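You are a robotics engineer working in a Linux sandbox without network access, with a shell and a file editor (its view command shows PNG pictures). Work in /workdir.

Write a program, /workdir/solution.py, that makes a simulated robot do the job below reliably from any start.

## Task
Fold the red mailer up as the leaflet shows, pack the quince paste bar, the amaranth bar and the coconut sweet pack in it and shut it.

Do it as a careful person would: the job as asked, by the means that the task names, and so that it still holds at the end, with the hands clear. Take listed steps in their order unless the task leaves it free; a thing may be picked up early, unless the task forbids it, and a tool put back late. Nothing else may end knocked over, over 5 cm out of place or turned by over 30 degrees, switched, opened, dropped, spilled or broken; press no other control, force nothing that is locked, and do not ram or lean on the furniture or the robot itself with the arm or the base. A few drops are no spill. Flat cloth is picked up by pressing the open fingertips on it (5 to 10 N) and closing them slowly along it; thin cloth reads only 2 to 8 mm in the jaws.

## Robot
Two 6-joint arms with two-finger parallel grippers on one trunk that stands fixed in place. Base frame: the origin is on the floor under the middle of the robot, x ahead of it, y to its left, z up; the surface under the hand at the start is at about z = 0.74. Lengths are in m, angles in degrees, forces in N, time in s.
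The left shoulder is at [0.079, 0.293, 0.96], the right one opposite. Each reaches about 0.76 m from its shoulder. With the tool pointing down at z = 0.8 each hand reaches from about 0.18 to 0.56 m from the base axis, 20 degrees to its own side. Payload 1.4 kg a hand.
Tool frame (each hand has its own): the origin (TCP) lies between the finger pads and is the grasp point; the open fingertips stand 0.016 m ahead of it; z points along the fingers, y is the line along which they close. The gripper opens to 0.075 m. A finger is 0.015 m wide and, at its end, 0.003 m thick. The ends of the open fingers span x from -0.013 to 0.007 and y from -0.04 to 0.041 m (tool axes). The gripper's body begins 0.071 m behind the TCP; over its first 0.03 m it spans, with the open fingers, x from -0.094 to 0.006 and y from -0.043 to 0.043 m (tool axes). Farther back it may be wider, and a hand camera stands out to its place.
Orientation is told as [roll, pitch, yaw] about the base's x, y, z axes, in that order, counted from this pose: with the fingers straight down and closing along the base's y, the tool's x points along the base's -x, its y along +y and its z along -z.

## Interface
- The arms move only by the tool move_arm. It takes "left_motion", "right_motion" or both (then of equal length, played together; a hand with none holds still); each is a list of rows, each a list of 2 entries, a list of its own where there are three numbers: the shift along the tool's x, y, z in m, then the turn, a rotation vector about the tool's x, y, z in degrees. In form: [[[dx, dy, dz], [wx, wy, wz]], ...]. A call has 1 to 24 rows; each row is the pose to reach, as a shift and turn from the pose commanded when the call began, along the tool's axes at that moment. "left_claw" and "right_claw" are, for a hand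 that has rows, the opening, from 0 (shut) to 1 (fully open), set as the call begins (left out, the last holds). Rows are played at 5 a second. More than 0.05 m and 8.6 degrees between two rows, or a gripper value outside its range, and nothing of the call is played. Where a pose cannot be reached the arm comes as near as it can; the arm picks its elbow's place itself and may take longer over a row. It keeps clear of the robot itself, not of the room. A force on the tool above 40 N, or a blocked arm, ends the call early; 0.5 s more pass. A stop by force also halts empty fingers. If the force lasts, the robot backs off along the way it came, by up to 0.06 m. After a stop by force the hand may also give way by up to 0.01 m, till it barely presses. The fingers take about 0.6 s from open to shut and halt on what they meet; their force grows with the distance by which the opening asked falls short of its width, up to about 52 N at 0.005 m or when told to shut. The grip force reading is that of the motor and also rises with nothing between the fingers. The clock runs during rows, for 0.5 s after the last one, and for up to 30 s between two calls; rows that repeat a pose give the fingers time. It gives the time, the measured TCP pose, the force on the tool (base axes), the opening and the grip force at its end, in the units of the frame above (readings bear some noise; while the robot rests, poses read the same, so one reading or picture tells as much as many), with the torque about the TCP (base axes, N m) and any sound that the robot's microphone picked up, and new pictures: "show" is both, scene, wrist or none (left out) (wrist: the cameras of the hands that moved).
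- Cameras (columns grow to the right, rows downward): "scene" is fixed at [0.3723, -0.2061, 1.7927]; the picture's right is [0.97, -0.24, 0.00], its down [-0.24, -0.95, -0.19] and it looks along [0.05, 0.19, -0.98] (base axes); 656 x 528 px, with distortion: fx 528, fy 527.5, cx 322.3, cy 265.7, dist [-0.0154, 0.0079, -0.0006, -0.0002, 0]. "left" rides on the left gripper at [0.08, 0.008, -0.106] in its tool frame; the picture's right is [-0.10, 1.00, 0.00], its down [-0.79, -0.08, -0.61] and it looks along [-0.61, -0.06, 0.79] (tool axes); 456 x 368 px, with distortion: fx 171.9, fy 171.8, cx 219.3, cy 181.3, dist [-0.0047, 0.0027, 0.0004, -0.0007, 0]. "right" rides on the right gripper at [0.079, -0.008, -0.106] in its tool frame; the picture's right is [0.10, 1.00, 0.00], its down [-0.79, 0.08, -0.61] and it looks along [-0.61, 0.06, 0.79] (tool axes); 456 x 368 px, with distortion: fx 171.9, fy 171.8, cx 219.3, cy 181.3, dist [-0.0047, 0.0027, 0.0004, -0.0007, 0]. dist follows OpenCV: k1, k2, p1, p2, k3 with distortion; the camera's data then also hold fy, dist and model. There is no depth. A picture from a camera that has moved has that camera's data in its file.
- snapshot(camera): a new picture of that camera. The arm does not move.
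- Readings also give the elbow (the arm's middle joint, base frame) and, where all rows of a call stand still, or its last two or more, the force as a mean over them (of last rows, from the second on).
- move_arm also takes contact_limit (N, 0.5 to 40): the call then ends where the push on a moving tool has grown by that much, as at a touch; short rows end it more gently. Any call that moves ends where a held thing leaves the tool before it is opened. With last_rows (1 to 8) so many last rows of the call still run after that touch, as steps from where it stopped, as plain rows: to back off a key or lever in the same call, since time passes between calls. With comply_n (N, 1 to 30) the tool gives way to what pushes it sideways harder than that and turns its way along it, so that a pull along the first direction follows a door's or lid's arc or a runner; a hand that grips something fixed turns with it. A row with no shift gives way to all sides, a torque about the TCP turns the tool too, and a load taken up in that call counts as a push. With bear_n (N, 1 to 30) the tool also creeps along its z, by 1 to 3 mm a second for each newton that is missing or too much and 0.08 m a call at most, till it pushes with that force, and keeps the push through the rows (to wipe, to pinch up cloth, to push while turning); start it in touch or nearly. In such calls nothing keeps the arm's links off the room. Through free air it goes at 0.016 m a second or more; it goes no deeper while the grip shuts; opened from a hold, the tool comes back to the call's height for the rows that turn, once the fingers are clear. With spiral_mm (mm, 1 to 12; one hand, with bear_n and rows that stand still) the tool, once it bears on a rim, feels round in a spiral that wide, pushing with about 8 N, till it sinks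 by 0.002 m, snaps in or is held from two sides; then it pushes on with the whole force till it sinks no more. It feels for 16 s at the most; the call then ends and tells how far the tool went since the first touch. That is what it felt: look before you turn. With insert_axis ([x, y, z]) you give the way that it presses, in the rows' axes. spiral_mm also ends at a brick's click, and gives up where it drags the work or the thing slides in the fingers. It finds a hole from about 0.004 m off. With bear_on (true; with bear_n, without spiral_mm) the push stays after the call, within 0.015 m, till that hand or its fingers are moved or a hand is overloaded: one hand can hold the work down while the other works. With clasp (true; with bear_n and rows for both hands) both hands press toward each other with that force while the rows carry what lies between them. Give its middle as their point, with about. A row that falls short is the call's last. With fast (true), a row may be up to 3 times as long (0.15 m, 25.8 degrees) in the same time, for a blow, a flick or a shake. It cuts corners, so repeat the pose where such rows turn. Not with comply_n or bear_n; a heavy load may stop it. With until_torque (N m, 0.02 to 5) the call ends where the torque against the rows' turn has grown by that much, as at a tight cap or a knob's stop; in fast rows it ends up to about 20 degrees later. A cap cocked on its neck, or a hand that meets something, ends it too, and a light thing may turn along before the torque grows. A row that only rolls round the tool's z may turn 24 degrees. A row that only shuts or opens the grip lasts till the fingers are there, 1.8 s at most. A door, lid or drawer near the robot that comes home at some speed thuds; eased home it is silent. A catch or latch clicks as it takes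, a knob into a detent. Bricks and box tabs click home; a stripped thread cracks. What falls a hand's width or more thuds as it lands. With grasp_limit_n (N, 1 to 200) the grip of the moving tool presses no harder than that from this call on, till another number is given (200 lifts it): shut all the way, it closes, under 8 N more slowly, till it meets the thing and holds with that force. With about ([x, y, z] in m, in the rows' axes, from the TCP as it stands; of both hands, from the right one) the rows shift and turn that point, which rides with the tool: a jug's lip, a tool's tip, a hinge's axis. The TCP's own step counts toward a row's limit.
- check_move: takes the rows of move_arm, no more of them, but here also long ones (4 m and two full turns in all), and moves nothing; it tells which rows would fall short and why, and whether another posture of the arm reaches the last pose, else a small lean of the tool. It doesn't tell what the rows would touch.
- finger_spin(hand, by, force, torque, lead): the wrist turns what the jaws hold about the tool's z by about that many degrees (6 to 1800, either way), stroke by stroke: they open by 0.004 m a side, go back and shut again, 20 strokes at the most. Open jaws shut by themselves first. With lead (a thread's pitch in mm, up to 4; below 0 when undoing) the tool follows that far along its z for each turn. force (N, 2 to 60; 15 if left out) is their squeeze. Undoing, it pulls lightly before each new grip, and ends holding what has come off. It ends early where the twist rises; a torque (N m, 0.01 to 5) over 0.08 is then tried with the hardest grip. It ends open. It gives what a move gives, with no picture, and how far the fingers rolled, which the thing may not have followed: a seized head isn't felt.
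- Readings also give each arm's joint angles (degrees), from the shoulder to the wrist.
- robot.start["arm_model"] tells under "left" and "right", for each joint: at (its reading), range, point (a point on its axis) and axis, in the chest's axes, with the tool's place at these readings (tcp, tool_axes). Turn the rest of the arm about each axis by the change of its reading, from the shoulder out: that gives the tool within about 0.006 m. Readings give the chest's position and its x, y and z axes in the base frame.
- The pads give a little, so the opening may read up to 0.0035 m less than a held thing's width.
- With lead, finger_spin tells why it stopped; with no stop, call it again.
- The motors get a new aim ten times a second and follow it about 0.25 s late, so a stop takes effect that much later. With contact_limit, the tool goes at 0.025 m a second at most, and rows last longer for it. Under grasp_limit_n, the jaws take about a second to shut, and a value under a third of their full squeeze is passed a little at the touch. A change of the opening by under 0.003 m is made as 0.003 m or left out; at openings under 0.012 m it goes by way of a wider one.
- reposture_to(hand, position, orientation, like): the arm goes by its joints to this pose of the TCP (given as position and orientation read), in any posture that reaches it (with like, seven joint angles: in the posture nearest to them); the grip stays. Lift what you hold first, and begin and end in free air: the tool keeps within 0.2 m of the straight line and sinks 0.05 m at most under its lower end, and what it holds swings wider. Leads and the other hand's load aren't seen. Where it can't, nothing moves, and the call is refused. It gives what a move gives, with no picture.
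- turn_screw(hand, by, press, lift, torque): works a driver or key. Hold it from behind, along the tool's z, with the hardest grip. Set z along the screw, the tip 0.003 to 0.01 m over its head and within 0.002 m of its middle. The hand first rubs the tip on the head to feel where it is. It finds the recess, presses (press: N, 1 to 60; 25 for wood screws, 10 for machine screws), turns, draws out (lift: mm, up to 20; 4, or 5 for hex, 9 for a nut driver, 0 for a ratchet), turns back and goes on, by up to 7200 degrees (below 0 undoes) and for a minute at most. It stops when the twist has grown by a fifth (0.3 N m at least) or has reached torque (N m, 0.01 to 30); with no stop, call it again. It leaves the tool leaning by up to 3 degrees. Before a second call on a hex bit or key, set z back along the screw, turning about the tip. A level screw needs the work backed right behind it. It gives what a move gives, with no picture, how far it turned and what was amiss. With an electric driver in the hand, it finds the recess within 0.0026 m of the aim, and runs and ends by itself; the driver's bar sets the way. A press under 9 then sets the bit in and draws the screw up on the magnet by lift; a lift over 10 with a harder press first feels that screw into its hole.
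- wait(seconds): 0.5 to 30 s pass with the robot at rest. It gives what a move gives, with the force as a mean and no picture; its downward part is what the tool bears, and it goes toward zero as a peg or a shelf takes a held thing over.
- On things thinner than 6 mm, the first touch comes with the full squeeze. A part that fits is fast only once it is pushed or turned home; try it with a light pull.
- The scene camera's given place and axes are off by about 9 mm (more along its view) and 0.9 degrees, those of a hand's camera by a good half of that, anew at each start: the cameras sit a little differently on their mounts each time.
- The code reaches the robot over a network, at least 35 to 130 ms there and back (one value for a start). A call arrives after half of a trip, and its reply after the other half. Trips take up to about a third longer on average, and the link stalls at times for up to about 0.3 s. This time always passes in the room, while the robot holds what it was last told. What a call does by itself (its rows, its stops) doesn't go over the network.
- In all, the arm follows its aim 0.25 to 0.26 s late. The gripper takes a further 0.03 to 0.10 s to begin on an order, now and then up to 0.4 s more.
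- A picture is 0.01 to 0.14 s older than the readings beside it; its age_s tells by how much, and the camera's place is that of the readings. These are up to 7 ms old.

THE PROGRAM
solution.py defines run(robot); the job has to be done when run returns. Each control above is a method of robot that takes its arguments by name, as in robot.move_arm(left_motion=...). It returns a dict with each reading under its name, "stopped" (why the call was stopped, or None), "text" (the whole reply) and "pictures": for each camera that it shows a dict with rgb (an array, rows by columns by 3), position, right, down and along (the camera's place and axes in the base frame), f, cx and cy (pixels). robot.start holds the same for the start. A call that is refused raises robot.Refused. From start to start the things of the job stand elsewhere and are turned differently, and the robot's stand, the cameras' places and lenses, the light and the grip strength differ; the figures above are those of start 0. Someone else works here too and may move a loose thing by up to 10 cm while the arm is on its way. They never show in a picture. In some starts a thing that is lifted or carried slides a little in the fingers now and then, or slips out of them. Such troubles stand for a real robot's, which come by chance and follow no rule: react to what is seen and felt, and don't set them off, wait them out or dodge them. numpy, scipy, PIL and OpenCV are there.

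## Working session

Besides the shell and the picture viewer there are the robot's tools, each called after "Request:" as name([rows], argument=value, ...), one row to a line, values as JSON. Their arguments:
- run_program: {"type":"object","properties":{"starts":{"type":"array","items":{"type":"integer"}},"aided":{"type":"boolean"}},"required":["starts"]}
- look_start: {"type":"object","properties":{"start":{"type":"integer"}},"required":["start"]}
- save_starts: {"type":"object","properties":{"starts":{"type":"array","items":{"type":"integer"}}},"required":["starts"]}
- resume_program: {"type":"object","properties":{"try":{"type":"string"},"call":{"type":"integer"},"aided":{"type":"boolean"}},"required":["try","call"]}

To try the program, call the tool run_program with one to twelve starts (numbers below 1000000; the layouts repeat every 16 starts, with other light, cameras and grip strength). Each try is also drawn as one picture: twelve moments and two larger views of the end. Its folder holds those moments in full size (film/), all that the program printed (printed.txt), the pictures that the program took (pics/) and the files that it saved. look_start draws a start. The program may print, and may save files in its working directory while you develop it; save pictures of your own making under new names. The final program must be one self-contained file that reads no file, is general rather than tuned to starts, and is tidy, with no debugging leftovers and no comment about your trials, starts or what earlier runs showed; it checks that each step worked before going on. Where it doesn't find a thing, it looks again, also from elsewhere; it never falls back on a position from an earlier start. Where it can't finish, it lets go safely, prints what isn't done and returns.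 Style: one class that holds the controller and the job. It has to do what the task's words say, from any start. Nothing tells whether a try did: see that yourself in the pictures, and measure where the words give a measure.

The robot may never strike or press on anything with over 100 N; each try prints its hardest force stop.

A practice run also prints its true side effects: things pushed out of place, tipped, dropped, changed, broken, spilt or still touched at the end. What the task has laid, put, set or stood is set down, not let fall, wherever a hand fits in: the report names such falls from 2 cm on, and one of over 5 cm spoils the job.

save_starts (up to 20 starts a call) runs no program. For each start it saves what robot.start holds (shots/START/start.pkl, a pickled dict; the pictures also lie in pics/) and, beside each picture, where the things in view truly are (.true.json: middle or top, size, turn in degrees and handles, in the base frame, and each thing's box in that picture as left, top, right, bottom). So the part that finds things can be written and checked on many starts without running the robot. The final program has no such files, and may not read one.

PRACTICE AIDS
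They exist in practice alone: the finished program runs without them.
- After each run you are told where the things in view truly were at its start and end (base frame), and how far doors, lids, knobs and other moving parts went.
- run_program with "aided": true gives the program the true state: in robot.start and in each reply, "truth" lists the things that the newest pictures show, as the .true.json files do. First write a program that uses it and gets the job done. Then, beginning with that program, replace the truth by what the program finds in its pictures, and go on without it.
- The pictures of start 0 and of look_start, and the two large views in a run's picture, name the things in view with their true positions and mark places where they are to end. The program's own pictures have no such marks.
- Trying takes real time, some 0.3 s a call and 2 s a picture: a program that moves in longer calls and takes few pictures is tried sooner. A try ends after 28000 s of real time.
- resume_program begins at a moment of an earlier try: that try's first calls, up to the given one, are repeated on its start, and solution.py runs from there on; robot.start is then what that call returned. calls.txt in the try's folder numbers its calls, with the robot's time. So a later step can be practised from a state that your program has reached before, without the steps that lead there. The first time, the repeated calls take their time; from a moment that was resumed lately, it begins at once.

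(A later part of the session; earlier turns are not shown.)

```bash
cd /workdir; cat dev/sight.py
```

```text
from core import *
from scipy.optimize import least_squares

CARD = 3.
WOOD = np.array([150., 105, 63])
SWEETS = ('quince paste bar', 'amaranth bar', 'coconut sweet pack')
CELL_X, CELL_Y = np.meshgrid(np.arange(0, 900, 4.), np.arange(-700, 700, 4.), indexing='ij')
SWEET_CORNERS = np.array([(x, y, z) for x in (-42.5, 42.5) for y in (-22, 22) for z in (0, 19)])


def both_sides(half):
    return half + [(-u, v) for u, v in half[::-1] if u]


def make_panels():
    """The blank, in mm: u to the right, v toward the lid. name: (parent, point on the crease, its axis, outline)."""
    panels = {
        'base': (None, None, None, both_sides([(98.2, -59), (98.2, 59)])),
        'front': ('base', (0, -59), (-1, 0), both_sides([(0, -107.5), (5, -108.7), (9, -112), (10.3, -117), (94.8, -117), (94.8, -59)])),
        'back': ('base', (0, 59), (1, 0), both_sides([(94.8, 59), (94.8, 116.9)])),
        'lid': ('back', (0, 116.9), (1, 0), both_sides([(87, 116.9), (87, 231.6)])),
        'tuck': ('lid', (0, 231.6), (1, 0), both_sides([(83, 231.6), (83, 264), (77, 277), (63.5, 284)]))}
    ear = [(94.8, 62.5), (146, 62.5), (150, 67), (150, 99.5), (125, 113.5), (94.8, 115.3)]
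    for hand, s in SIDE.items():
        for name, parent, outline in (
                ('front ear', 'front', [(u, -v) for u, v in ear[:1] + ear[:0:-1]]),
                ('back ear', 'back', ear),
                ('outer', 'base', [(98.2, -60.5), (156.3, -60.5), (156.3, 60.5), (98.2, 60.5)]),
                ('top', hand + ' outer', [(156.3, -57), (163, -57), (163, 57), (156.3, 57)]),
                ('inner', hand + ' top', [(163, -56.7), (219.5, -53.5), (219.5, 53.5), (163, 56.7)]),
                ('wing', 'lid', [(87, 120), (97, 121), (110, 129.8), (122.3, 144.2), (132, 158.7), (136.3, 172), (136.3, 208), (87, 225)])):
            panels[f'{hand} {name}'] = (parent, (s * outline[0][0], 0), (0, -s), [(s * u, v) for u, v in outline][::s])
    return panels


PANELS = make_panels()
NAMES = list(PANELS)


def panel_frames(angles, box):
    """Where each panel's flat coordinates (u, v, 0 in the middle of the card) lie in the table frame."""
    frames = {'base': (box[0], box[1] + box[0] @ UP * CARD / 2)}
    for name, (parent, point, axis, _) in list(PANELS.items())[1:]:
        R, c, (Rp, tp) = spin(angles.get(name, 0.) * np.array([*axis, 0.])), np.array([*point, 0.]), frames[parent]
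        frames[name] = (Rp @ R, tp + Rp @ (c - R @ c))
    return frames


def survey_blank():
    """A map of the panels (two cells a mm), points along their edges, and which creases carry which panel."""
    chart, rims = np.full((840, 920), -1, np.int8), []
    for k, (_, _, _, outline) in enumerate(PANELS.values()):
        O = np.array(outline, float)
        chart[cv2.fillPoly(np.zeros(chart.shape, np.uint8), [np.int32((O + (230, 125)) * 2)], 1) > 0] = k
        for a, b in zip(O, np.roll(O, -1, 0)):
            length = np.linalg.norm(b - a)
            n, along = max(1, int(length / 6)), (b - a) / length
            rims += [(k, *(a + along * (1.5 + (i + .5) / n * (length - 3))), 0, *along, 0) for i in range(n) if length > 7]
    rims = np.array(rims)
    beyond = np.int32((rims[:, 1:3] + rims[:, [5, 4]] * (1, -1) + (230, 125)) * 2)
    carries = np.eye(len(NAMES), dtype=bool)
    for k, name in enumerate(NAMES[1:], 1):
        carries[:, k] |= carries[:, NAMES.index(PANELS[name][0])]
    return chart, rims[:, 0].astype(int), rims[:, 1:4], rims[:, 4:], chart[beyond[:, 1], beyond[:, 0]] < 0, carries


CHART, RIM_PANEL, RIM_POINT, RIM_ALONG, RIM_CUT, CARRIES = survey_blank()


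def project(view, points):
    X = (points - view['t']) @ view['R']
    z = np.maximum(X[..., 2], 5.)
    x, y = X[..., 0] / z, X[..., 1] / z
    k1, k2, p1, p2, _ = view['dist']
    r2 = np.minimum(x * x + y * y, 4)
    gain = 1 + k1 * r2 + k2 * r2 * r2
    return np.stack([view['f'] * (x * gain + 2 * p1 * x * y + p2 * (r2 + 2 * x * x)) + view['cx'],
                     view['fy'] * (y * gain + p1 * (r2 + 2 * y * y) + 2 * p2 * x * y) + view['cy']], -1)


def sample(image, pixels):
    pixels = np.clip(pixels, -99, 9999).astype(np.float32)
    return cv2.remap(image, pixels[..., 0], pixels[..., 1], cv2.INTER_LINEAR)


def colour_gain(picture):
    """The factors that give the table top its standard colour in a camera's pictures."""
    image = cv2.blur(picture['rgb'].astype(np.float32), (3, 3))
    r, g, b = np.moveaxis(image, -1, 0)
    wood = image[(g > .58 * r) & (g < .86 * r) & (g - b > .16 * r) & (b > .2 * r) & (r > 40) & (r < 245)]
    return np.float32(WOOD / np.median(wood, 0) if len(wood) > 2000 else np.ones(3))


def is_card(rgb):
    r, g, b = np.moveaxis(rgb, -1, 0)
    return (g < .48 * r) & (g - b < .2 * (r - b)) & (b < g + .04 * r) & (r > 20)


def is_wood(rgb):
    r, g, b = np.moveaxis(rgb, -1, 0)
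    return (g > .59 * r) & (g < .82 * r) & (g - b > .19 * r) & (b > .28 * r) & (b < .55 * r) & (r > 25)


def is_robot(rgb):
    return (rgb.max(-1) < 90) & (rgb.min(-1) > .62 * rgb.max(-1)) | (rgb.max(-1) < 20)


def sweet_votes(name, view):
    """Where a picture has the colour that tells this sweet, and how far each pixel speaks for or against the sweet."""
    r, g, b = np.moveaxis(view['image'], -1, 0)
    yellow = (b < .24 * r) & (g > .52 * r) & (r > 45)
    green = (g > 1.2 * r) & (g > 1.2 * b) & (g > 18)
    pink = (b > g) & (b > .38 * r) & (g < .62 * r) & (r > 60)
    white = (b > .6 * r) & (g > .7 * r) & (r > 75)
    against = -np.float32((np.abs(view['vote']) == 1) | yellow | green | pink)
    if name == 'quince paste bar':
        return yellow, np.where((b < .27 * r) & (b < .55 * g) & (r > 25), 1, against)
    if name == 'amaranth bar':
        return green, np.where((g > r) & (g > 1.1 * b), 1, np.where(white, .4, against))
    return pink, np.where(pink | white & (g < r * 1.05) | (b > .8 * g) & (b > .42 * r) & (r > 75) & (g < r), 1, against)


def unit(vectors):
    return vectors / (np.linalg.norm(vectors, axis=-1, keepdims=True) + 1e-9)


def make_view(picture, gain):
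    image = cv2.GaussianBlur(picture['rgb'].astype(np.float32), (0, 0), .6) * gain
    vote = np.where(is_card(image), 1, np.where(is_wood(image), -1, np.where(is_robot(image), 0, -.4))).astype(np.float32)
    U, _, V = np.linalg.svd(np.array([picture['right'], picture['down'], picture['along']]).T)
    return {'f': picture['f'], 'fy': picture['fy'], 'cx': picture['cx'] - .5, 'cy': picture['cy'] - .5, 'dist': picture['dist'],
            'told': (U @ V, np.array(picture['position']) * 1000 - TABLE * UP), 'image': image, 'vote': vote,
            'small': cv2.resize(vote, None, fx=.5, fy=.5, interpolation=cv2.INTER_AREA)}


def first_hit(frames, eye, points):
    """The first panel on the sight line through each point (-1: none), and how far along it lies (1: at the point)."""
    which, depth = np.full(len(points), -1), np.full(len(points), np.inf)
    for k, (R, t) in enumerate(frames.values()):
        o, d = (eye - t) @ R, (points - eye) @ R
        s = -o[2] / (d[:, 2] + 1e-9)
        cell = np.clip((o[:2] + d[:, :2] * s[:, None] + (230, 125)) * 2, 0, (919, 839)).astype(int)
        hit = (CHART[cell[:, 1], cell[:, 0]] == k) & (s > 0) & (s < depth)
        which[hit], depth[hit] = k, s[hit]
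    return which, depth


def match_edges(view, frames, reach):
    """Seeks the mailer's edges within `reach` pixels of where the model has them.
    Gives the points, their panels, the directions searched and the offsets found (nan: no such edge there)."""
    Rs, ts = (np.array(x)[RIM_PANEL] for x in zip(*frames.values()))
    P, along = np.einsum('nij,nj->ni', Rs, RIM_POINT) + ts, np.einsum('nij,nj->ni', Rs, RIM_ALONG)
    ray = P - view['t']
    far = np.linalg.norm(ray, axis=1)
    out = unit(np.cross(ray, along))
    out *= np.sign((out * np.cross(along, Rs[:, :, 2])).sum(1))[:, None]
    rim = P + Rs[:, :, 2] * np.sign((out * Rs[:, :, 2]).sum(1))[:, None] * CARD / 2
    aside = out * (1 + 2.5 * far / view['f'])[:, None]
    inner, inner_depth = first_hit(frames, view['t'], P - aside)
    outer, outer_depth = first_hit(frames, view['t'], rim + aside)
    seen = ((inner == RIM_PANEL) | (inner >= 0) & ((1 - inner_depth) * far < 6)) & (ray @ view['R'][:, 2] > .45 * far) & (far > 60)
    skyline = outer < 0
    seen &= skyline | (RIM_CUT & (inner == RIM_PANEL) & ((outer_depth - 1) * far > 12))
    P, along, out, skyline, panel = np.where(skyline[:, None], rim, P)[seen], along[seen], out[seen], skyline[seen], RIM_PANEL[seen]
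    if not len(P):
        return P, panel, P[:, :2], P[:, 0], skyline
    at = project(view, P)
    normal = unit(project(view, P + along) - at)[:, ::-1] * (1, -1)
    normal *= np.sign((normal * (project(view, P + out) - at)).sum(1))[:, None]
    steps = np.arange(-reach - 3, reach + 3.1, .5)
    rgb = sample(view['image'], at[:, None] + normal[:, None] * steps[:, None])
    card, i = is_card(rgb), np.arange(6, len(steps) - 6)
    ground = ~card & ~is_robot(rgb)
    tint = rgb[..., 1] - .53 * rgb[..., 0]
    crossing = (tint[:, i] < 0) & (tint[:, i + 1] >= 0) & card[:, i - 5] & ground[:, i + 4] & ground[:, i + 6]
    change = np.abs(np.diff(np.log(rgb[..., :2] + 8), axis=1)).sum(2)
    change = cv2.GaussianBlur(change, (9, 1), 2)
    ridge = (change[:, i] > .035) & (change[:, i] >= change[:, i - 1]) & (change[:, i] > change[:, i + 1]) & card[:, i - 6] & card[:, i + 6]
    offsets = steps[i] + np.where(skyline[:, None], .3 + .5 * tint[:, i] / (tint[:, i] - tint[:, i + 1] - 1e-6), .25)
    cost = np.where(np.where(skyline[:, None], crossing, ridge), np.abs(offsets), np.inf)
    best = cost.argmin(1)
    offset = np.where(np.isfinite(cost.min(1)), offsets[np.arange(len(P)), best], np.nan)
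    clear = (card | is_wood(rgb))[:, len(steps) // 2 + np.array([-6, 6])].all(1) | np.isfinite(offset)
    return P[clear], panel[clear], normal[clear], offset[clear], skyline[clear]


def pixel_rates(view, P, normal):
    """How the points' pictures move along the normals, per mm of their own movement."""
    at = project(view, P)
    return np.stack([((project(view, P + d * .1) - at) * normal).sum(1) * 10 for d in np.eye(3)], 1)


def twist_rates(rates, P, centre):
    return np.hstack([rates, np.radians(np.cross(P - centre, rates))])


def fit_model(views, angles, box, box_slack, angle_slack, view_slack, reaches=(12, 9, 6, 4, 3, 2.5, 2.5)):
    """Fits the box's pose, the creases named in angle_slack and the cameras' poses to the pictures.
    A slack is how far (mm, degrees) a figure is likely to be off. The views are moved in place."""
    angles, creases = dict(angles), list(angle_slack)
    slack = np.maximum(np.concatenate([box_slack, [angle_slack[c] for c in creases], *view_slack]), 1e-3)
    total, first_view = np.zeros(len(slack)), 6 + len(creases)
    for reach in reaches:
        frames = panel_frames(angles, box)
        H, g, found = np.diag(slack ** -2.), -total / slack ** 2, []
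        for n, view in enumerate(views):
            P, panel, normal, offset, skyline = match_edges(view, frames, reach)
            found.append(np.c_[panel, np.abs(offset) < 1.5])
            good = np.isfinite(offset)
            P, panel, offset, rates = P[good], panel[good], offset[good], pixel_rates(view, P[good], normal[good])
            J = np.zeros((len(P), len(slack)))
            J[:, :6] = twist_rates(rates, P, box[1])
            J[:, first_view + 6 * n:first_view + 6 * n + 6] = -twist_rates(rates, P, view['t'])
            for k, name in enumerate(creases, 6):
                (R, t), (_, point, axis, _) = frames[name], PANELS[name]
                J[:, k] = CARRIES[NAMES.index(name), panel] * (twist_rates(rates, P, R @ [*point, 0] + t)[:, 3:] @ R @ [*axis, 0])
            weight = np.where(skyline[good], 1., .3 * (reach < 5)) / (1 + (offset / max(.7, reach / 4)) ** 2)
            H += J.T @ (J * weight[:, None])
            g += J.T @ (weight * offset)
        step = np.linalg.solve(H, g)
        total += step
        box = (spin(step[3:6]) @ box[0], box[1] + step[:3])
        for name, change in zip(creases, step[6:]):
            angles[name] = angles.get(name, 0.) + change
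        for view, change in zip(views, step[first_view:].reshape(-1, 6)):
            view['R'], view['t'] = spin(change[3:]) @ view['R'], view['t'] + change[:3]
    return {'angles': angles, 'box': box, 'found': np.vstack(found), 'spread': np.linalg.inv(H)}


def covered(view, vote, shapes):
    """The sum of a picture of votes within the outlines of flat or convex shapes."""
    mask, scale = np.zeros(vote.shape, np.uint8), vote.shape[1] / view['image'].shape[1]
    points = np.vstack(shapes)
    ends = np.cumsum([len(shape) for shape in shapes])[:-1]
    pixels = np.int32(np.clip((project(view, points) + .5) * scale - .5, -3e3, 3e3) * 16)
    for outline, depth in zip(np.split(pixels, ends), np.split((points - view['t']) @ view['R'][:, 2], ends)):
        if depth.min() > 10:
            cv2.fillPoly(mask, [cv2.convexHull(outline)], 1, shift=4)
    return cv2.mean(vote, mask)[0] * cv2.countNonZero(mask)


def outlines(angles, box):
    return [np.array(PANELS[name][3]) @ R.T[:2] + t for name, (R, t) in panel_frames(angles, box).items()]


def climb(score, x, steps, gain):
    """Changes one figure at a time, in ever smaller steps, for as long as that raises the score by `gain`."""
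    x, best = np.array(x, float), score(x)
    for size in (1, .5, .25):
        for _ in range(12):
            before = best
            for step in np.diag(steps) * size:
                value, moved = max(((score(x + d), x + d) for d in (step, -step)), key=lambda pair: pair[0])
                if value > best + gain:
                    best, x = value, moved
            if best == before:
                break
    return x


def placed(x, y, yaw):
    return rot('z', yaw), np.array([x, y, 0.])


def figures(box):
    return box[1][0], box[1][1], math.degrees(math.atan2(box[0][1, 0], box[0][0, 0]))


def silhouette(views, angles, box):
    """How well the model covers the card in the pictures, and nothing else."""
    shapes = outlines(angles, box)
    return sum(covered(view, view['small'], shapes) for view in views)


def rough_fit(views, angles, box, creases):
    """Moves the box and turns the creases till the model covers the card in the pictures."""
    def state(x):
        return dict(angles, **dict(zip(creases, x[3:]))), placed(*x[:3])
    return state(climb(lambda x: silhouette(views, *state(x)), [*figures(box), *(angles[c] for c in creases)],
                       [16, 16, 8] + [20] * len(creases), 6))


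def aim_view(view, shapes):
    """Turns a camera, whose direction may be some degrees off, till the model covers the card in its picture."""
    turn = climb(lambda w: covered(dict(view, R=view['R'] @ spin(w)), view['small'], shapes), np.zeros(3), [4, 4, 4], 1)
    view['R'] = view['R'] @ spin(turn)


def top_view(view, image, height=0.):
    """A picture laid on a level plane, in the cells of the table's chart."""
    points = np.stack([CELL_X, CELL_Y, np.full(CELL_X.shape, height)], -1)
    ray = unit(points - view['t'])
    return sample(np.float32(image), np.where(((ray @ view['R'][:, 2] > .4) & (ray[..., 2] < -.3))[..., None], project(view, points), -99))


def best_place(votes, shapes, yaws, allowed=1.):
    """Lays flat shapes on a top view every way. Gives the pose that has most votes within them and fewest round them."""
    size, best = int(np.abs(np.vstack(shapes)).max() / 4) + 12, (-np.inf,)
    for yaw in yaws:
        stamp = np.zeros((2 * size + 1,) * 2, np.uint8)
        for shape in shapes:
            cv2.fillPoly(stamp, [np.int32((shape[:, :2] @ rot('z', yaw)[:2, :2].T / 4 + size)[:, ::-1] * 16)], 1, shift=4)
        stamp = np.float32(2. * stamp - cv2.dilate(stamp, np.ones((9, 9))))
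        _, score, _, (j, i) = cv2.minMaxLoc(cv2.matchTemplate(np.pad(np.float32(votes), size), stamp, cv2.TM_CCORR) * allowed)
        if score > best[0]:
            best = score, (CELL_X[i, j], CELL_Y[i, j], yaw), score / np.abs(stamp).sum()
    return best[1:] if len(best) > 1 else ((0, 0, 0), 0.)


def find_blank(views):
    """The flat blank's pose, and how much of it is seen."""
    votes = np.clip(sum(top_view(view, view['vote']) for view in views), -1, 1)
    return best_place(votes, outlines({}, placed(0, 0, 0)), range(0, 360, 4))


def chart_ground(views):
    """For each cell of the top view, how many pictures show wood there, how many card and how many something else."""
    return [sum(top_view(view, np.abs(view['vote'] - vote) < .1) for view in views) for vote in (-1, 1, -.4)]


def chart_bare(views):
    wood, card, other = chart_ground(views)
    return wood > card + other / 2


def find_edge(views):
    """How far ahead the table begins."""
    wood, card, other = chart_ground(views)
    return 4. * np.argmin(np.cumsum(np.sign(wood - card - other).sum(1))[:110])


def through_opening(view, angles, box):
    """A view with all blacked out but the inside of the box."""
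    mask = np.zeros(view['vote'].shape, np.uint8)
    rim = np.array([(u, v, 60) for u, v in both_sides([(90, -57), (90, 57)])]) @ box[0].T + box[1]
    lid = [shape for name, shape in zip(NAMES, outlines(angles, box)) if CARRIES[NAMES.index('lid'), NAMES.index(name)]]
    for shape in [rim] + lid:
        cv2.fillPoly(mask, [np.int32(np.clip(project(view, shape), -3e3, 3e3) * 16)], int(shape is rim), shift=4)
    return dict(view, image=view['image'] * mask[..., None], vote=view['vote'] * mask)


def find_sweet(views, name, table, floor=0.):
    """A sweet's place and the direction of its length, or None. `table` marks the cells where it may lie."""
    marks, votes = zip(*(map(np.float32, sweet_votes(name, view)) for view in views))
    marks = cv2.blur(sum(top_view(view, mark, floor + 16) for view, mark in zip(views, marks)), (23, 23))
    laid = sum(top_view(view, vote, floor + 16) for view, vote in zip(views, votes))
    x, share = best_place(laid, [SWEET_CORNERS[[0, 2, 6, 4]]], range(0, 180, 10), np.float32(table & (marks > .008)))
    if share < .3:
        return None

    def score(x):
        return sum(covered(view, vote, [SWEET_CORNERS @ rot('z', x[2]).T + (*x[:2], floor)]) for view, vote in zip(views, votes))
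    return climb(score, x, [5, 5, 7], 0)


HOME = inverse('right', np.array([300., -300, 200]), tool(180))[0]
RIG_SLACK = np.array(([.4] * 3 + [3.5] * 3 + [2.5] * 3 + [6] * 3 + [.5] * 3) * 2 + [9, 9, 12, .9, .9, .9])


def arm_errors(rig, hand):
    """An arm's joint offsets, the shift of its foot, and the shift and turn of its camera on the hand."""
    x = rig[15 * HANDS.index(hand):][:15]
    return x[:6], x[6:9] + forward(hand, HOME)[0] - forward(hand, HOME + x[:6])[0], x[9:12], spin(x[12:])


def true_pose(rig, hand, q):
    offset, stand, _, _ = arm_errors(rig, hand)
    p, R = forward(hand, q + offset)
    return p + stand, R


def camera_pose(rig, view):
    R, t = view['told']
    if view['camera'] == 'scene':
        return spin(rig[33:]) @ R, t + rig[30:33]
    (p0, R0), (p, R1) = forward(view['camera'], view['joints']), true_pose(rig, view['camera'], view['joints'])
    _, _, shift, turn = arm_errors(rig, view['camera'])
    return R1 @ turn @ R0.T @ R, p + R1 @ (R0.T @ (t - p0) + shift)


def glance(eye, target, twist=0.):
    """The hand's pose that has its camera at `eye`, with the target in the clear part of the picture."""
    x, y, z = ray = unit(np.array(target) - eye)
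    toward = math.degrees(math.atan2(y, x))
    R = spin(twist * ray) @ tool(toward + 180, math.degrees(math.acos(-z)) - 16, toward)
    return eye - R @ [80, 0, -122], R
```

```bash
cd /workdir; cat dev/eyes.py dev/aid.py dev/rep.py dev/dry.py
```

```text
from control import *

CENTROID = np.array([0, 55., 0])
MIDDLE = np.array([400., 0, 0])
TOUR = (((270, -360, 190), 70), ((240, -130, 300), 70), ((250, -220, 190), -40), ((500, -200, 200), -10))


class Eyes(Core):
    def view(self, camera):
        view = make_view(self.note(self.robot.snapshot(camera=camera))['pictures'][camera], self.gains[camera])
        view.update(camera=camera, joints=camera in HANDS and inverse(camera, *self.reading(camera))[0])
        view['R'], view['t'] = camera_pose(self.rig, view)
        return view

    def peer(self, eye, target, twist=0., cameras=CAMERAS):
        """Opens the hands, takes the right one's camera to `eye` and the left one's opposite, and gives the pictures."""
        poses = {h: glance(np.multiply(eye, (1, SIDE[h], 1)), target[h] if isinstance(target, dict) else target, twist * SIDE[h])
                 for h in HANDS}
        self.swing(poses, dict.fromkeys(HANDS, 75), hold=2)
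        self.resync()
        return [self.view(camera) for camera in cameras]

    def rest(self, cameras=CAMERAS):
        return self.peer((235, -365, 245), MIDDLE + 50 * UP, cameras=cameras)

    def peer_aside(self, x=430):
        return self.peer((260, -330, 290), {h: (x, -SIDE[h] * 400, 0) for h in HANDS})

    def adjust(self, views=()):
        """Fits the errors of the arms and the cameras, and the flat blank's pose, to pictures of it and to touches.
        Tells whether most of the pictures agree."""
        def misfit(x):
            Rb, tb = placed(*x[36:])
            out = [self.rig_weight @ (x[:36] - self.rig), (x[36:] - figures(self.box)) / 100]
            for view, R, t, weight in seen:
                Rc, tc = camera_pose(x[:36], view)
                out.append(weight @ np.r_[Rb @ t + tb - tc, unspin(Rb @ R @ Rc.T)])
            for hand, q, opening, height in self.touches:
                p, R = true_pose(x, hand, q)
                out.append([p[2] - np.abs(R[2, :2]) @ (6.5, 3 + opening / 2) - height])
            return np.concatenate(out)
        x = np.r_[self.rig, figures(self.box)]
        for reaches in ((16, 12, 9, 6, 4, 3, 2.5), (6, 4, 3, 2.5, 2.5)):
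            box, seen = placed(*x[36:]), []
            for view in views:
                view['R'], view['t'] = camera_pose(x[:36], view)
                if reaches[0] > 6:
                    aim_view(view, outlines(self.bend, box))
                fit = fit_model([view], self.bend, box, [0] * 6, {}, [[25, 25, 25, 5, 5, 5]], reaches)
                if fit['found'][:, 1].sum() > 30 and fit['found'][:, 1].mean() > .6:
                    spread = fit['spread'][6:, 6:] * .2 + np.diag([.3] * 3 + [.01] * 3) * (view['camera'] != 'scene')
                    seen.append((view, box[0].T @ view['R'], box[0].T @ (view['t'] - box[1]), np.linalg.inv(np.linalg.cholesky(spread))))
            result = least_squares(misfit, x, loss='soft_l1', f_scale=1.5, x_scale=np.r_[RIG_SLACK, 5, 5, 1], ftol=1e-4, max_nfev=25)
            x = result.x
        errors = np.linalg.norm(result.fun[39:39 + 6 * len(seen)].reshape(-1, 6), axis=1);self.dbg=(errors,result.fun[39+6*len(seen):])
        agreed = (errors < 8).sum() >= .7 * len(views)
        if agreed:
            self.rig, self.box, self.touches = x[:36], placed(*x[36:]), []
            self.rig_weight = np.linalg.inv(np.linalg.cholesky(np.linalg.inv(result.jac.T @ result.jac)[:36, :36]))
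            for hand in HANDS:
                self.offset[hand], self.stand[hand] = arm_errors(self.rig, hand)[:2]
        for view in views:
            view['R'], view['t'] = camera_pose(self.rig, view)
        return agreed

    def touched(self, hand, height):
        """Notes that a fingertip now rests on something this high."""
        self.touches.append((hand, inverse(hand, *self.reading(hand))[0], self.opening(hand), height))

    def centroid(self):
        return self.box[0] @ CENTROID + self.box[1]

    def calibrate(self):
        """Finds the flat blank and looks at it from all round, to learn where the hands and cameras truly are."""
        for _ in range(3):
            views = self.rest()
            self.box = placed(*find_blank(views)[0])
            for eye, twist in TOUR:
                views += self.peer(eye, (self.centroid() + MIDDLE) / 2, twist, HANDS)
            if self.adjust(views):
                return views
        raise RuntimeError('the flat mailer was not found')

    def spot(self, views, name, near=None):
        """Notes where the pictures show a sweet on the table, near a place if one is given. Tells whether they do."""
        area = (CELL_X > self.edge) & (CELL_X < self.edge + 470)
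        if near is not None:
            area &= np.hypot(CELL_X - near[0], CELL_Y - near[1]) < 130
        self.sweets[name] = find_sweet(views, name, area)
        return self.sweets[name] is not None

    def seek(self, name):
        """Looks round the table for a sweet."""
        for look in (self.peer_aside, self.rest, lambda: self.peer((400, -200, 260), MIDDLE + (150, 0, 0)), lambda: self.peer_aside(300)):
            if self.spot(look(), name):
                return
        raise RuntimeError(f'the {name} was not found')

    def boxed(self, name):
        """Where the last pictures show a sweet in the box, as (u, v, its turn from lying along v), or None."""
        x, y, yaw = figures(self.box)
        found = find_sweet([through_opening(view, self.bend, self.box) for view in self.views], name,
                           np.hypot(CELL_X - x, CELL_Y - y) < 85, CARD)
        return None if found is None else (*self.local(found * (1, 1, 0), np.eye(3))[0][:2], wrap(2 * (found[2] - yaw - 90)) / 2)

    def look(self, **expected):
        """Finds the box's pose and the angles of its creases, of which those named may have been turned as given."""
        for peer in (self.rest, lambda: self.peer((300, -330, 330), MIDDLE + 60 * UP)):
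            self.views = peer()
            if self.judge(self.views, expected):
                return
        raise RuntimeError('the mailer was not recognised')

    def judge(self, views, expected):
        """Fits the model to pictures from several first guesses and keeps the best fit. Tells whether it is a good one."""
        slacks = {name: 10 if name in expected else 4 for name, angle in self.bend.items()
                  if (abs(angle) > 3 or name in expected) and name not in self.locked}
        free = [name for name in expected if name in slacks and not any(part in name for part in ('top', 'inner'))]
        hoped = dict(self.bend, **expected)

        def fitted(angles, box):
            fit = fit_model([dict(view) for view in views], angles, box, [10, 10, 0, 0, 0, 4], slacks, [[.7] * 3 + [.15] * 3] * len(views))
            return dict(fit, score=silhouette(views, fit['angles'], fit['box']) + 2 * fit['found'][:, 1].sum())
        fits = [fitted(hoped, self.box)] + [fitted(*rough_fit(views, angles, self.box, free)) for angles in (hoped, self.bend)]
        best = max(fits, key=lambda fit: fit['score']);self.fits=fits
        if best['found'][:, 1].mean() < .7:
            x, y, yaw = figures(self.box)
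            places = [placed(x + dx, y + dy, yaw + turn) for dx in range(-120, 121, 30) for dy in range(-120, 121, 30) for turn in (-30, 0, 30)]
            for angles in (hoped, self.bend):
                fits.append(fitted(*rough_fit(views, angles, max(places, key=lambda box: silhouette(views, angles, box)), free)))
            best = max(fits, key=lambda fit: fit['score'])
        self.fit=best
        if best['found'][:, 1].mean() < .55:
            return False
        self.bend, self.box = best['angles'], best['box']
        return True
"""dev helper: logging against the truth, checkpoints"""
from job import *
import geo,pickle,os,glob,time
from bot2 import SHORT
from bot3 import PIV
np.set_printoptions(precision=1,suppress=True,linewidth=200)
LONGN={'F':'front','B':'back','L':'lid','T':'tuck'}
for h in HANDS:
    for k,n in (('fe','front ear'),('be','back ear'),('o','outer'),('t','top'),('i','inner'),('w','wing')): LONGN[h[0]+k]=h+' '+n
SHORTN={v:k for k,v in LONGN.items()}
def longA(A): return {LONGN[k]:a for k,a in A.items()}
def draw(view,frames,sc=2,reach=3):
    im=cv2.resize(np.clip(view['image']*1.3,0,255).astype(np.uint8)[...,::-1],None,fx=sc,fy=sc,interpolation=cv2.INTER_CUBIC)
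    P,panel,n,off,sky=match_edges(view,frames,reach)
    for a,o,k in zip(project(view,P),off,sky): cv2.circle(im,tuple(np.clip((a+.5)*sc-.5,-9e3,9e3).round().astype(int)),1,((0,255,0) if k else (255,255,0)) if abs(o)<1.5 else (255,0,255),-1)
    return im
def stream(fn):
    with open(fn,'rb') as f:
        while f.peek(1): yield pickle.load(f)
KEEP=('offset','stand','rig','rig_weight','touches','gains','box','bend','edge','station','bare','sweets','sent','truth','gauge','locked')
class Dev(Job):
    truth=None;locked=set();views=();gauge=np.zeros(3);loud=();keys=None;cheat=False;frames=None
    def __init__(s,robot):
        s.n=int(os.getcwd().split('start')[-1]);s.base=0
        if robot.start['t']>0:
            s.robot=robot;s.clicks=0;s.note(robot.start);now=np.r_[s.state['left_position'],s.state['right_position']];best=(9e9,)
            for fn in sorted(glob.glob(f'/workdir/runs/*start{s.n}/ckpt.pkl')):
                for t,x,c,d in stream(fn):
                    e=np.abs(x-now).max()*1000+abs(s.state['t']-t)
                    if e<=best[0]: best=(e,c,d)
            new=s.truth;vars(s).update(best[2]);s.truth.update(new);s.calls=s.moved=best[1];print('resumed',round(best[0],1),best[1])
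        else: Job.__init__(s,robot)
    def mark(s,tag):
        with open('ckpt.pkl','ab') as f: pickle.dump((s.state['t'],np.r_[s.state['left_position'],s.state['right_position']],s.moved,{k:getattr(s,k) for k in KEEP if hasattr(s,k)}),f)
        print(f"== {tag} @{s.moved} t={s.state['t']:.0f}")
    def note(s,r):
        if s.truth is None: s.truth={};s.calls=-1;s.ims=[];s.now={};s.pend=[]
        s.calls+=1
        new={t['name'].replace('red mailer ',''):t for t in r.get('truth') or []};s.truth.update(new)
        s.now=new if 'left_position' in r else {**s.now,**new}
        if 'left_position' in r: s.moved=s.calls
        for l in r['text'].split('\n'):
            if not l.startswith(('left_','right_','chest','t:','taken','left joints','right joints','stops so','pictures')) and l.strip() and 'rows ran' not in l: print('   >#',s.calls,l[:130])
        for c,p in (r.get('pictures') or {}).items(): s.raw=p
        return super().note(r)
    def play(s,rows,*a,**k):
        want={h:qs[-1] for h,qs in rows.items()};ok=super().play(rows,*a,**k)
        import traceback;st=[f for f in traceback.extract_stack() if f.filename.endswith(('job.py','eyes.py'))]
        l=f"  {s.calls} {st[-1].name if st else ''}:{st[-1].lineno if st else ''} "+' '.join(f"{h[0]} e{(s.box[0].T@(s.reading(h)[0]-forward(h,q)[0])).round().astype(int)} dq{(inverse(h,*s.reading(h))[0]-q).round(1)} F{(s.box[0].T@s.force(h)).round().astype(int)}" for h,q in want.items())
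        with open('moves.txt','a') as f: f.write(l+'\n')
        if 'moves' in (() if s.loud is True else s.loud): print(l)
        return ok
    def resync(s):
        o=dict(s.sent);super().resync()
        for h in HANDS:
            if o[h] is not s.sent[h]: open('moves.txt','a').write(f"resync {h} {(s.sent[h][0]-o[h][0]).round(1)}\n")
    def view(s,camera):
        v=super().view(camera)
        with open('views.pkl','ab') as f: pickle.dump(dict(id=s.calls,cam=camera,pic=s.raw,joints=v['joints'],gain=s.gains[camera],rig=s.rig,A=longA(s.A()),box=s.true_box(),sweets={n:s.truth.get(n) for n in SWEETS}),f)
        v['id']=s.calls;return v
    def A(s): return {k:0. for k in SHORT.values()}|{SHORT[n]:t['now'] for n,t in s.truth.items() if n in SHORT}
    def true_box(s):
        A=s.A();T=geo.frames(A);X=[];Y=[]
        for n,t in s.now.items():
            if SHORT.get(n) in PIV:
                k=SHORT[n];R,tt=T[geo.PAN[k][0]];X.append(R@[*PIV[k],1.5]+tt);Y.append(t['pivot'])
            elif n=='red mailer': X.append([0,0,1.5]);Y.append(t['centre'])
        if len(X)<4: return s.box
        X=np.array(X);Y=np.array(Y)*1000-[0,0,739.7]
        U,_,V=np.linalg.svd((Y-Y.mean(0)).T@(X-X.mean(0)));R=U@np.diag([1,1,np.linalg.det(U@V)])@V
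        return R,Y.mean(0)-R@X.mean(0)
    def adjust(s,views=()):
        t0=time.process_time();ok=super().adjust(views);d=np.array(figures(s.box))-figures(s.true_box());d[2]=wrap(d[2])
        if ok: s.gauge=d
        print('adjust',ok,len(s.dbg[0]),'/',len(views),'worst',np.sort(s.dbg[0])[-2:],'touch',s.dbg[1],'gauge',d,'%.0fs'%(time.process_time()-t0));return ok
    def box_error(s):
        d=np.array(figures(s.box))-figures(s.true_box())-s.gauge;d[2]=wrap(d[2]);return d
    def compare(s,what):
        if not s.truth: return
        if what=='flat': print('flat',np.array(figures(s.box)).round(),'err',s.box_error().round());return
        t=s.truth.get(what);e=s.sweets.get(what)
        if t is None or e is None: print(what[:3],e,'truth',t and t['centre']);return
        d=np.array(e)-[*(np.array(t['centre'][:2])*1000),t['yaw']+90]-s.gauge;d[2]=wrap(2*d[2])/2
        if np.abs(d).max()>5 or 'sweets' in s.loud: print(what[:3],np.round(e),'err',d.round())
    def judge(s,views,expected):
        with open('looks.pkl','ab') as f: pickle.dump(dict(ids=[v['id'] for v in views],bend=s.bend,box=s.box,expected=expected,gauge=s.gauge,locked=set(s.locked)),f)
        t0=time.process_time();ok=super().judge(views,expected);fit=s.fit
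        if not s.truth: print('look',' '.join(f"{SHORTN[k]}={s.bend[k]:.0f}" for k in expected),np.array(figures(s.box)).round());return ok
        A=longA(s.A());d=s.box_error()
        print('look',' '.join(f"{SHORTN[k]}={a:.0f}"+(f"({s.bend[k]:.0f})" if abs(s.bend[k]-a)>2.5 else '') for k,a in A.items() if k in expected or abs(s.bend[k]-a)>6),
              np.array(figures(s.true_box())).round(),'err',d.round(),'%.2f %.0fs'%(fit['found'][:,1].mean(),time.process_time()-t0))
        if s.cheat and (np.abs(d).max()>5 or any(abs(s.bend[k]-a)>12 for k,a in A.items() if k not in s.locked)): print('CHEAT');s.bend=A;s.box=placed(*(figures(s.true_box())+s.gauge));ok=True
        return ok
    def achieve(s,what,done,*a,**k):
        if not done(): s.mark(what)
        return super().achieve(what,done,*a,**k)
    def steps(s,first='prepare',last='close'):
        L=['prepare','make_walls','make_ears','make_sides','fill','make_lid','close']
        try:
            for n in L[L.index(first):L.index(last)+1]: getattr(s,n)()
        except RuntimeError as e: print('FAILED',e)
        s.mark('end')
    def angles(s,keys=None):
        o=' '.join(f"{k}={a:.0f}" for k,a in sorted(s.A().items()) if (k in keys if keys else abs(a)>0.9))
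        R,t=s.true_box();t,R=s.local(t+[*s.gauge[:2],0],rot('z',s.gauge[2])@R);w=unspin(R)
        return o+f" |{t[0]:.0f},{t[1]:.0f},{t[2]:.0f} r{w[0]:.0f},{w[1]:.0f},{w[2]:.0f}"
    def show(s,h,tag=''):
        p,R=s.local(*s.where(h));a=s.local(*s.aim(h))[0];F=s.box[0].T@s.force(h)
        l=f"#{s.calls} {tag} {h[0]}({p[0]:.0f},{p[1]:.0f},{p[2]:.0f}) e({p[0]-a[0]:.0f},{p[1]-a[1]:.0f},{p[2]-a[2]:.0f}) F({F[0]:.0f},{F[1]:.0f},{F[2]:.0f}) o{s.opening(h):.0f} {s.angles(s.keys)}"
        with open('show.txt','a') as f: f.write(l+'\n')
        if s.loud is True or tag in s.loud: print(l)
        if s.frames is not None: s.frame(txt=tag,**s.frames)
    def frame(s,txt='',**k):
        hs=[(h,*s.local(*s.where(h)),s.opening(h)) for h in HANDS];t,R=s.local(*s.true_box()[::-1])
        s.ims.append(geo.view(s.A(),hs,box=(R,t),txt=txt,**k));geo.sheet(s.ims,'views.png',4)
    def inside(s):
        o=''
        if not s.truth: return o
        for n in SWEETS:
            t=s.truth[n];R,tt=s.true_box();p=R.T@(np.array(t['centre'])*1000-TABLE*UP-tt);o+=f"{n[:3]} {p[0]:.0f},{p[1]:.0f},{p[2]:.0f} y{wrap(2*(t['yaw']-figures((R,tt))[2]))/2:.0f} t{t['tilt']} | "
        return o
"""offline replay of looks"""
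from aid import *
import sys
def load(run):
    d=glob.glob(f'/workdir/runs/{run}*')[0];V={v['id']:v for v in stream(d+'/views.pkl')}
    return V,(list(stream(d+'/looks.pkl')) if os.path.exists(d+'/looks.pkl') else [])
def mk(l):
    v=make_view(l['pic'],l['gain']);v.update(camera=l['cam'],joints=l['joints'],id=l['id']);v['R'],v['t']=camera_pose(l['rig'],v);return v
class R_(Job):
    def __init__(s): pass
def replay(V,L,pic=None):
    b=R_();b.bend=dict(L['bend']);b.box=L['box'];b.locked=L.get('locked',set());
    if 'locked' not in L:
        for h in HANDS:
            if b.bend[h+' inner']>90: b.locked|={f'{h} {n}' for n in ('outer','top','inner','front ear','back ear')}|{'front','back'}
    views=[mk(V[i]) for i in L['ids']];b.views=views;b.judge(views,L['expected']);fit=b.fit;T=V[L['ids'][-1]]
    d=np.array(figures(b.box))-figures(T['box'])-L['gauge'];d[2]=wrap(d[2])
    o=f"{L['ids'][0]} "+' '.join(f"{SHORTN[k]}={a:.0f}"+(f"({b.bend[k]:.0f})" if abs(b.bend[k]-a)>2.5 else '') for k,a in T['A'].items() if k in L['expected'] or abs(b.bend[k]-a)>5)+f" err{d.round(1)} {fit['found'][:,1].mean():.2f} {[int(f['score']-fit['score']) for f in b.fits]}"
    if 'ri' in [SHORTN[k] for k in b.locked] and T['A']['lid']<0: o+=' '+str([b.boxed(n) and np.round(b.boxed(n)).astype(int).tolist() for n in SWEETS])
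    if pic is not None:
        for v in views:
            im=draw(v,panel_frames(b.bend,b.box),3);c=project(v,np.vstack(outlines(b.bend,b.box)));c=(np.median(c,0)*3).astype(int)
            im=np.pad(im,((300,300),(320,320),(0,0)));x,y=np.clip(c,0,np.array(im.shape[1::-1])-(640,600));pic.append(im[y+40:y+560,x:x+640])
    return o,b,fit,T
if __name__=='__main__':
    for run in sys.argv[1].split(','):
        V,LL=load(run);pic=[] if len(sys.argv)>2 else None
        for L in LL:
            if pic is None or L['ids'][0] in eval(sys.argv[2]): print(replay(V,L,pic)[0])
        if pic: geo.sheet(pic,'/tmp/v.png',3)
"""perfect-kinematics dry run: clearance of the free-air swings"""
from aid import *
import chk,sys
class Dry(Job):
    every=False
    def __init__(s,box):
        s.offset={h:np.zeros(6) for h in HANDS};s.stand={h:np.zeros(3) for h in HANDS};s.box=box;s.bend=dict.fromkeys(NAMES[1:],0.);s.station=box[1][0];s.edge=280
        s.sent={h:glance(np.array([235.,-SIDE[h]*365,245]),(400,0,50)) for h in HANDS};s.op={h:75 for h in HANDS};s.n=0;s.locked=set();s.packed=[];s.rows=0
        s.sweets=dict(zip(SWEETS,[(420,380,0),(520,440,0),(420,-380,0)]))
    clicks=property(lambda s:getattr(s,'c',0),lambda s,v:setattr(s,'c',v))
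    def reading(s,h): return s.sent[h]
    def opening(s,h): return s.op[h]
    def force(s,h): return np.zeros(3)
    def show(s,h,t=''):
        if t=='shut': s.c=2
    def dwell(s,t): pass
    def inside(s): return ''
    def compare(s,w): pass
    def boxed(s,n): return s.sweets[n] is None and (0,0,0)
    def holding(s,h): return True
    def view(s,c): pass
    def spot(s,*a,**k): return True
    def clear_room(s,*a): pass
    def play(s,rows,claws=None,**o):
        rows=s.ease(rows,2.9 if o.get('fast') else 1.);s.op.update({h:c for h,c in (claws or {}).items() if c is not None});s.n+=1
        worst={};A={SHORTN[k]:a for k,a in s.bend.items()}
        for row in zip(*rows.values()):
            s.rows+=1;s.sent.update({h:forward(h,q) for h,q in zip(rows,row)})
            for h in rows:
                g=chk.gaps(A,h,*s.local(*s.sent[h]),round(s.op[h]),s.box,(OTHER[h],*s.local(*s.sent[OTHER[h]]),round(s.op[OTHER[h]])),skip=() if o.get('fast') else geo.PAN)
                for k,(d,l) in g.items():
                    if (o.get('fast') and d<(25 if k in('trunk','hand') else 3 if k=='room' else 15) or d<{'trunk':15,'hand':12,'room':2.5}.get(k,-99)) and d<worst.get((h,k),(99,))[0]: worst[h,k]=(d,l)
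        if worst:
            import traceback;st=[f for f in traceback.extract_stack() if f.filename.endswith(('job.py','eyes.py')) and f.name not in('<lambda>','achieve')]
            print('   ','swing' if o.get('fast') else 'move',st[-1].name,st[-1].lineno,' '.join(f"{h[0]}-{k}:{d:.0f}({l})" for (h,k),(d,l) in worst.items()))
        return True
    def look(s,**e): s.bend.update(e);s.rest()
    def achieve(s,what,done,*a,**k):
        if not done(): print(what)
        return super().achieve(what,done,*a,**k)
if __name__=='__main__':
    x,y,yaw=map(float,sys.argv[1:4]);b=Dry(placed(x,y,yaw))
    for n in sys.argv[4:] or ['make_walls','make_ears','make_sides','fill','make_lid','close']: getattr(b,n)()
    print(b.n,b.rows)
```

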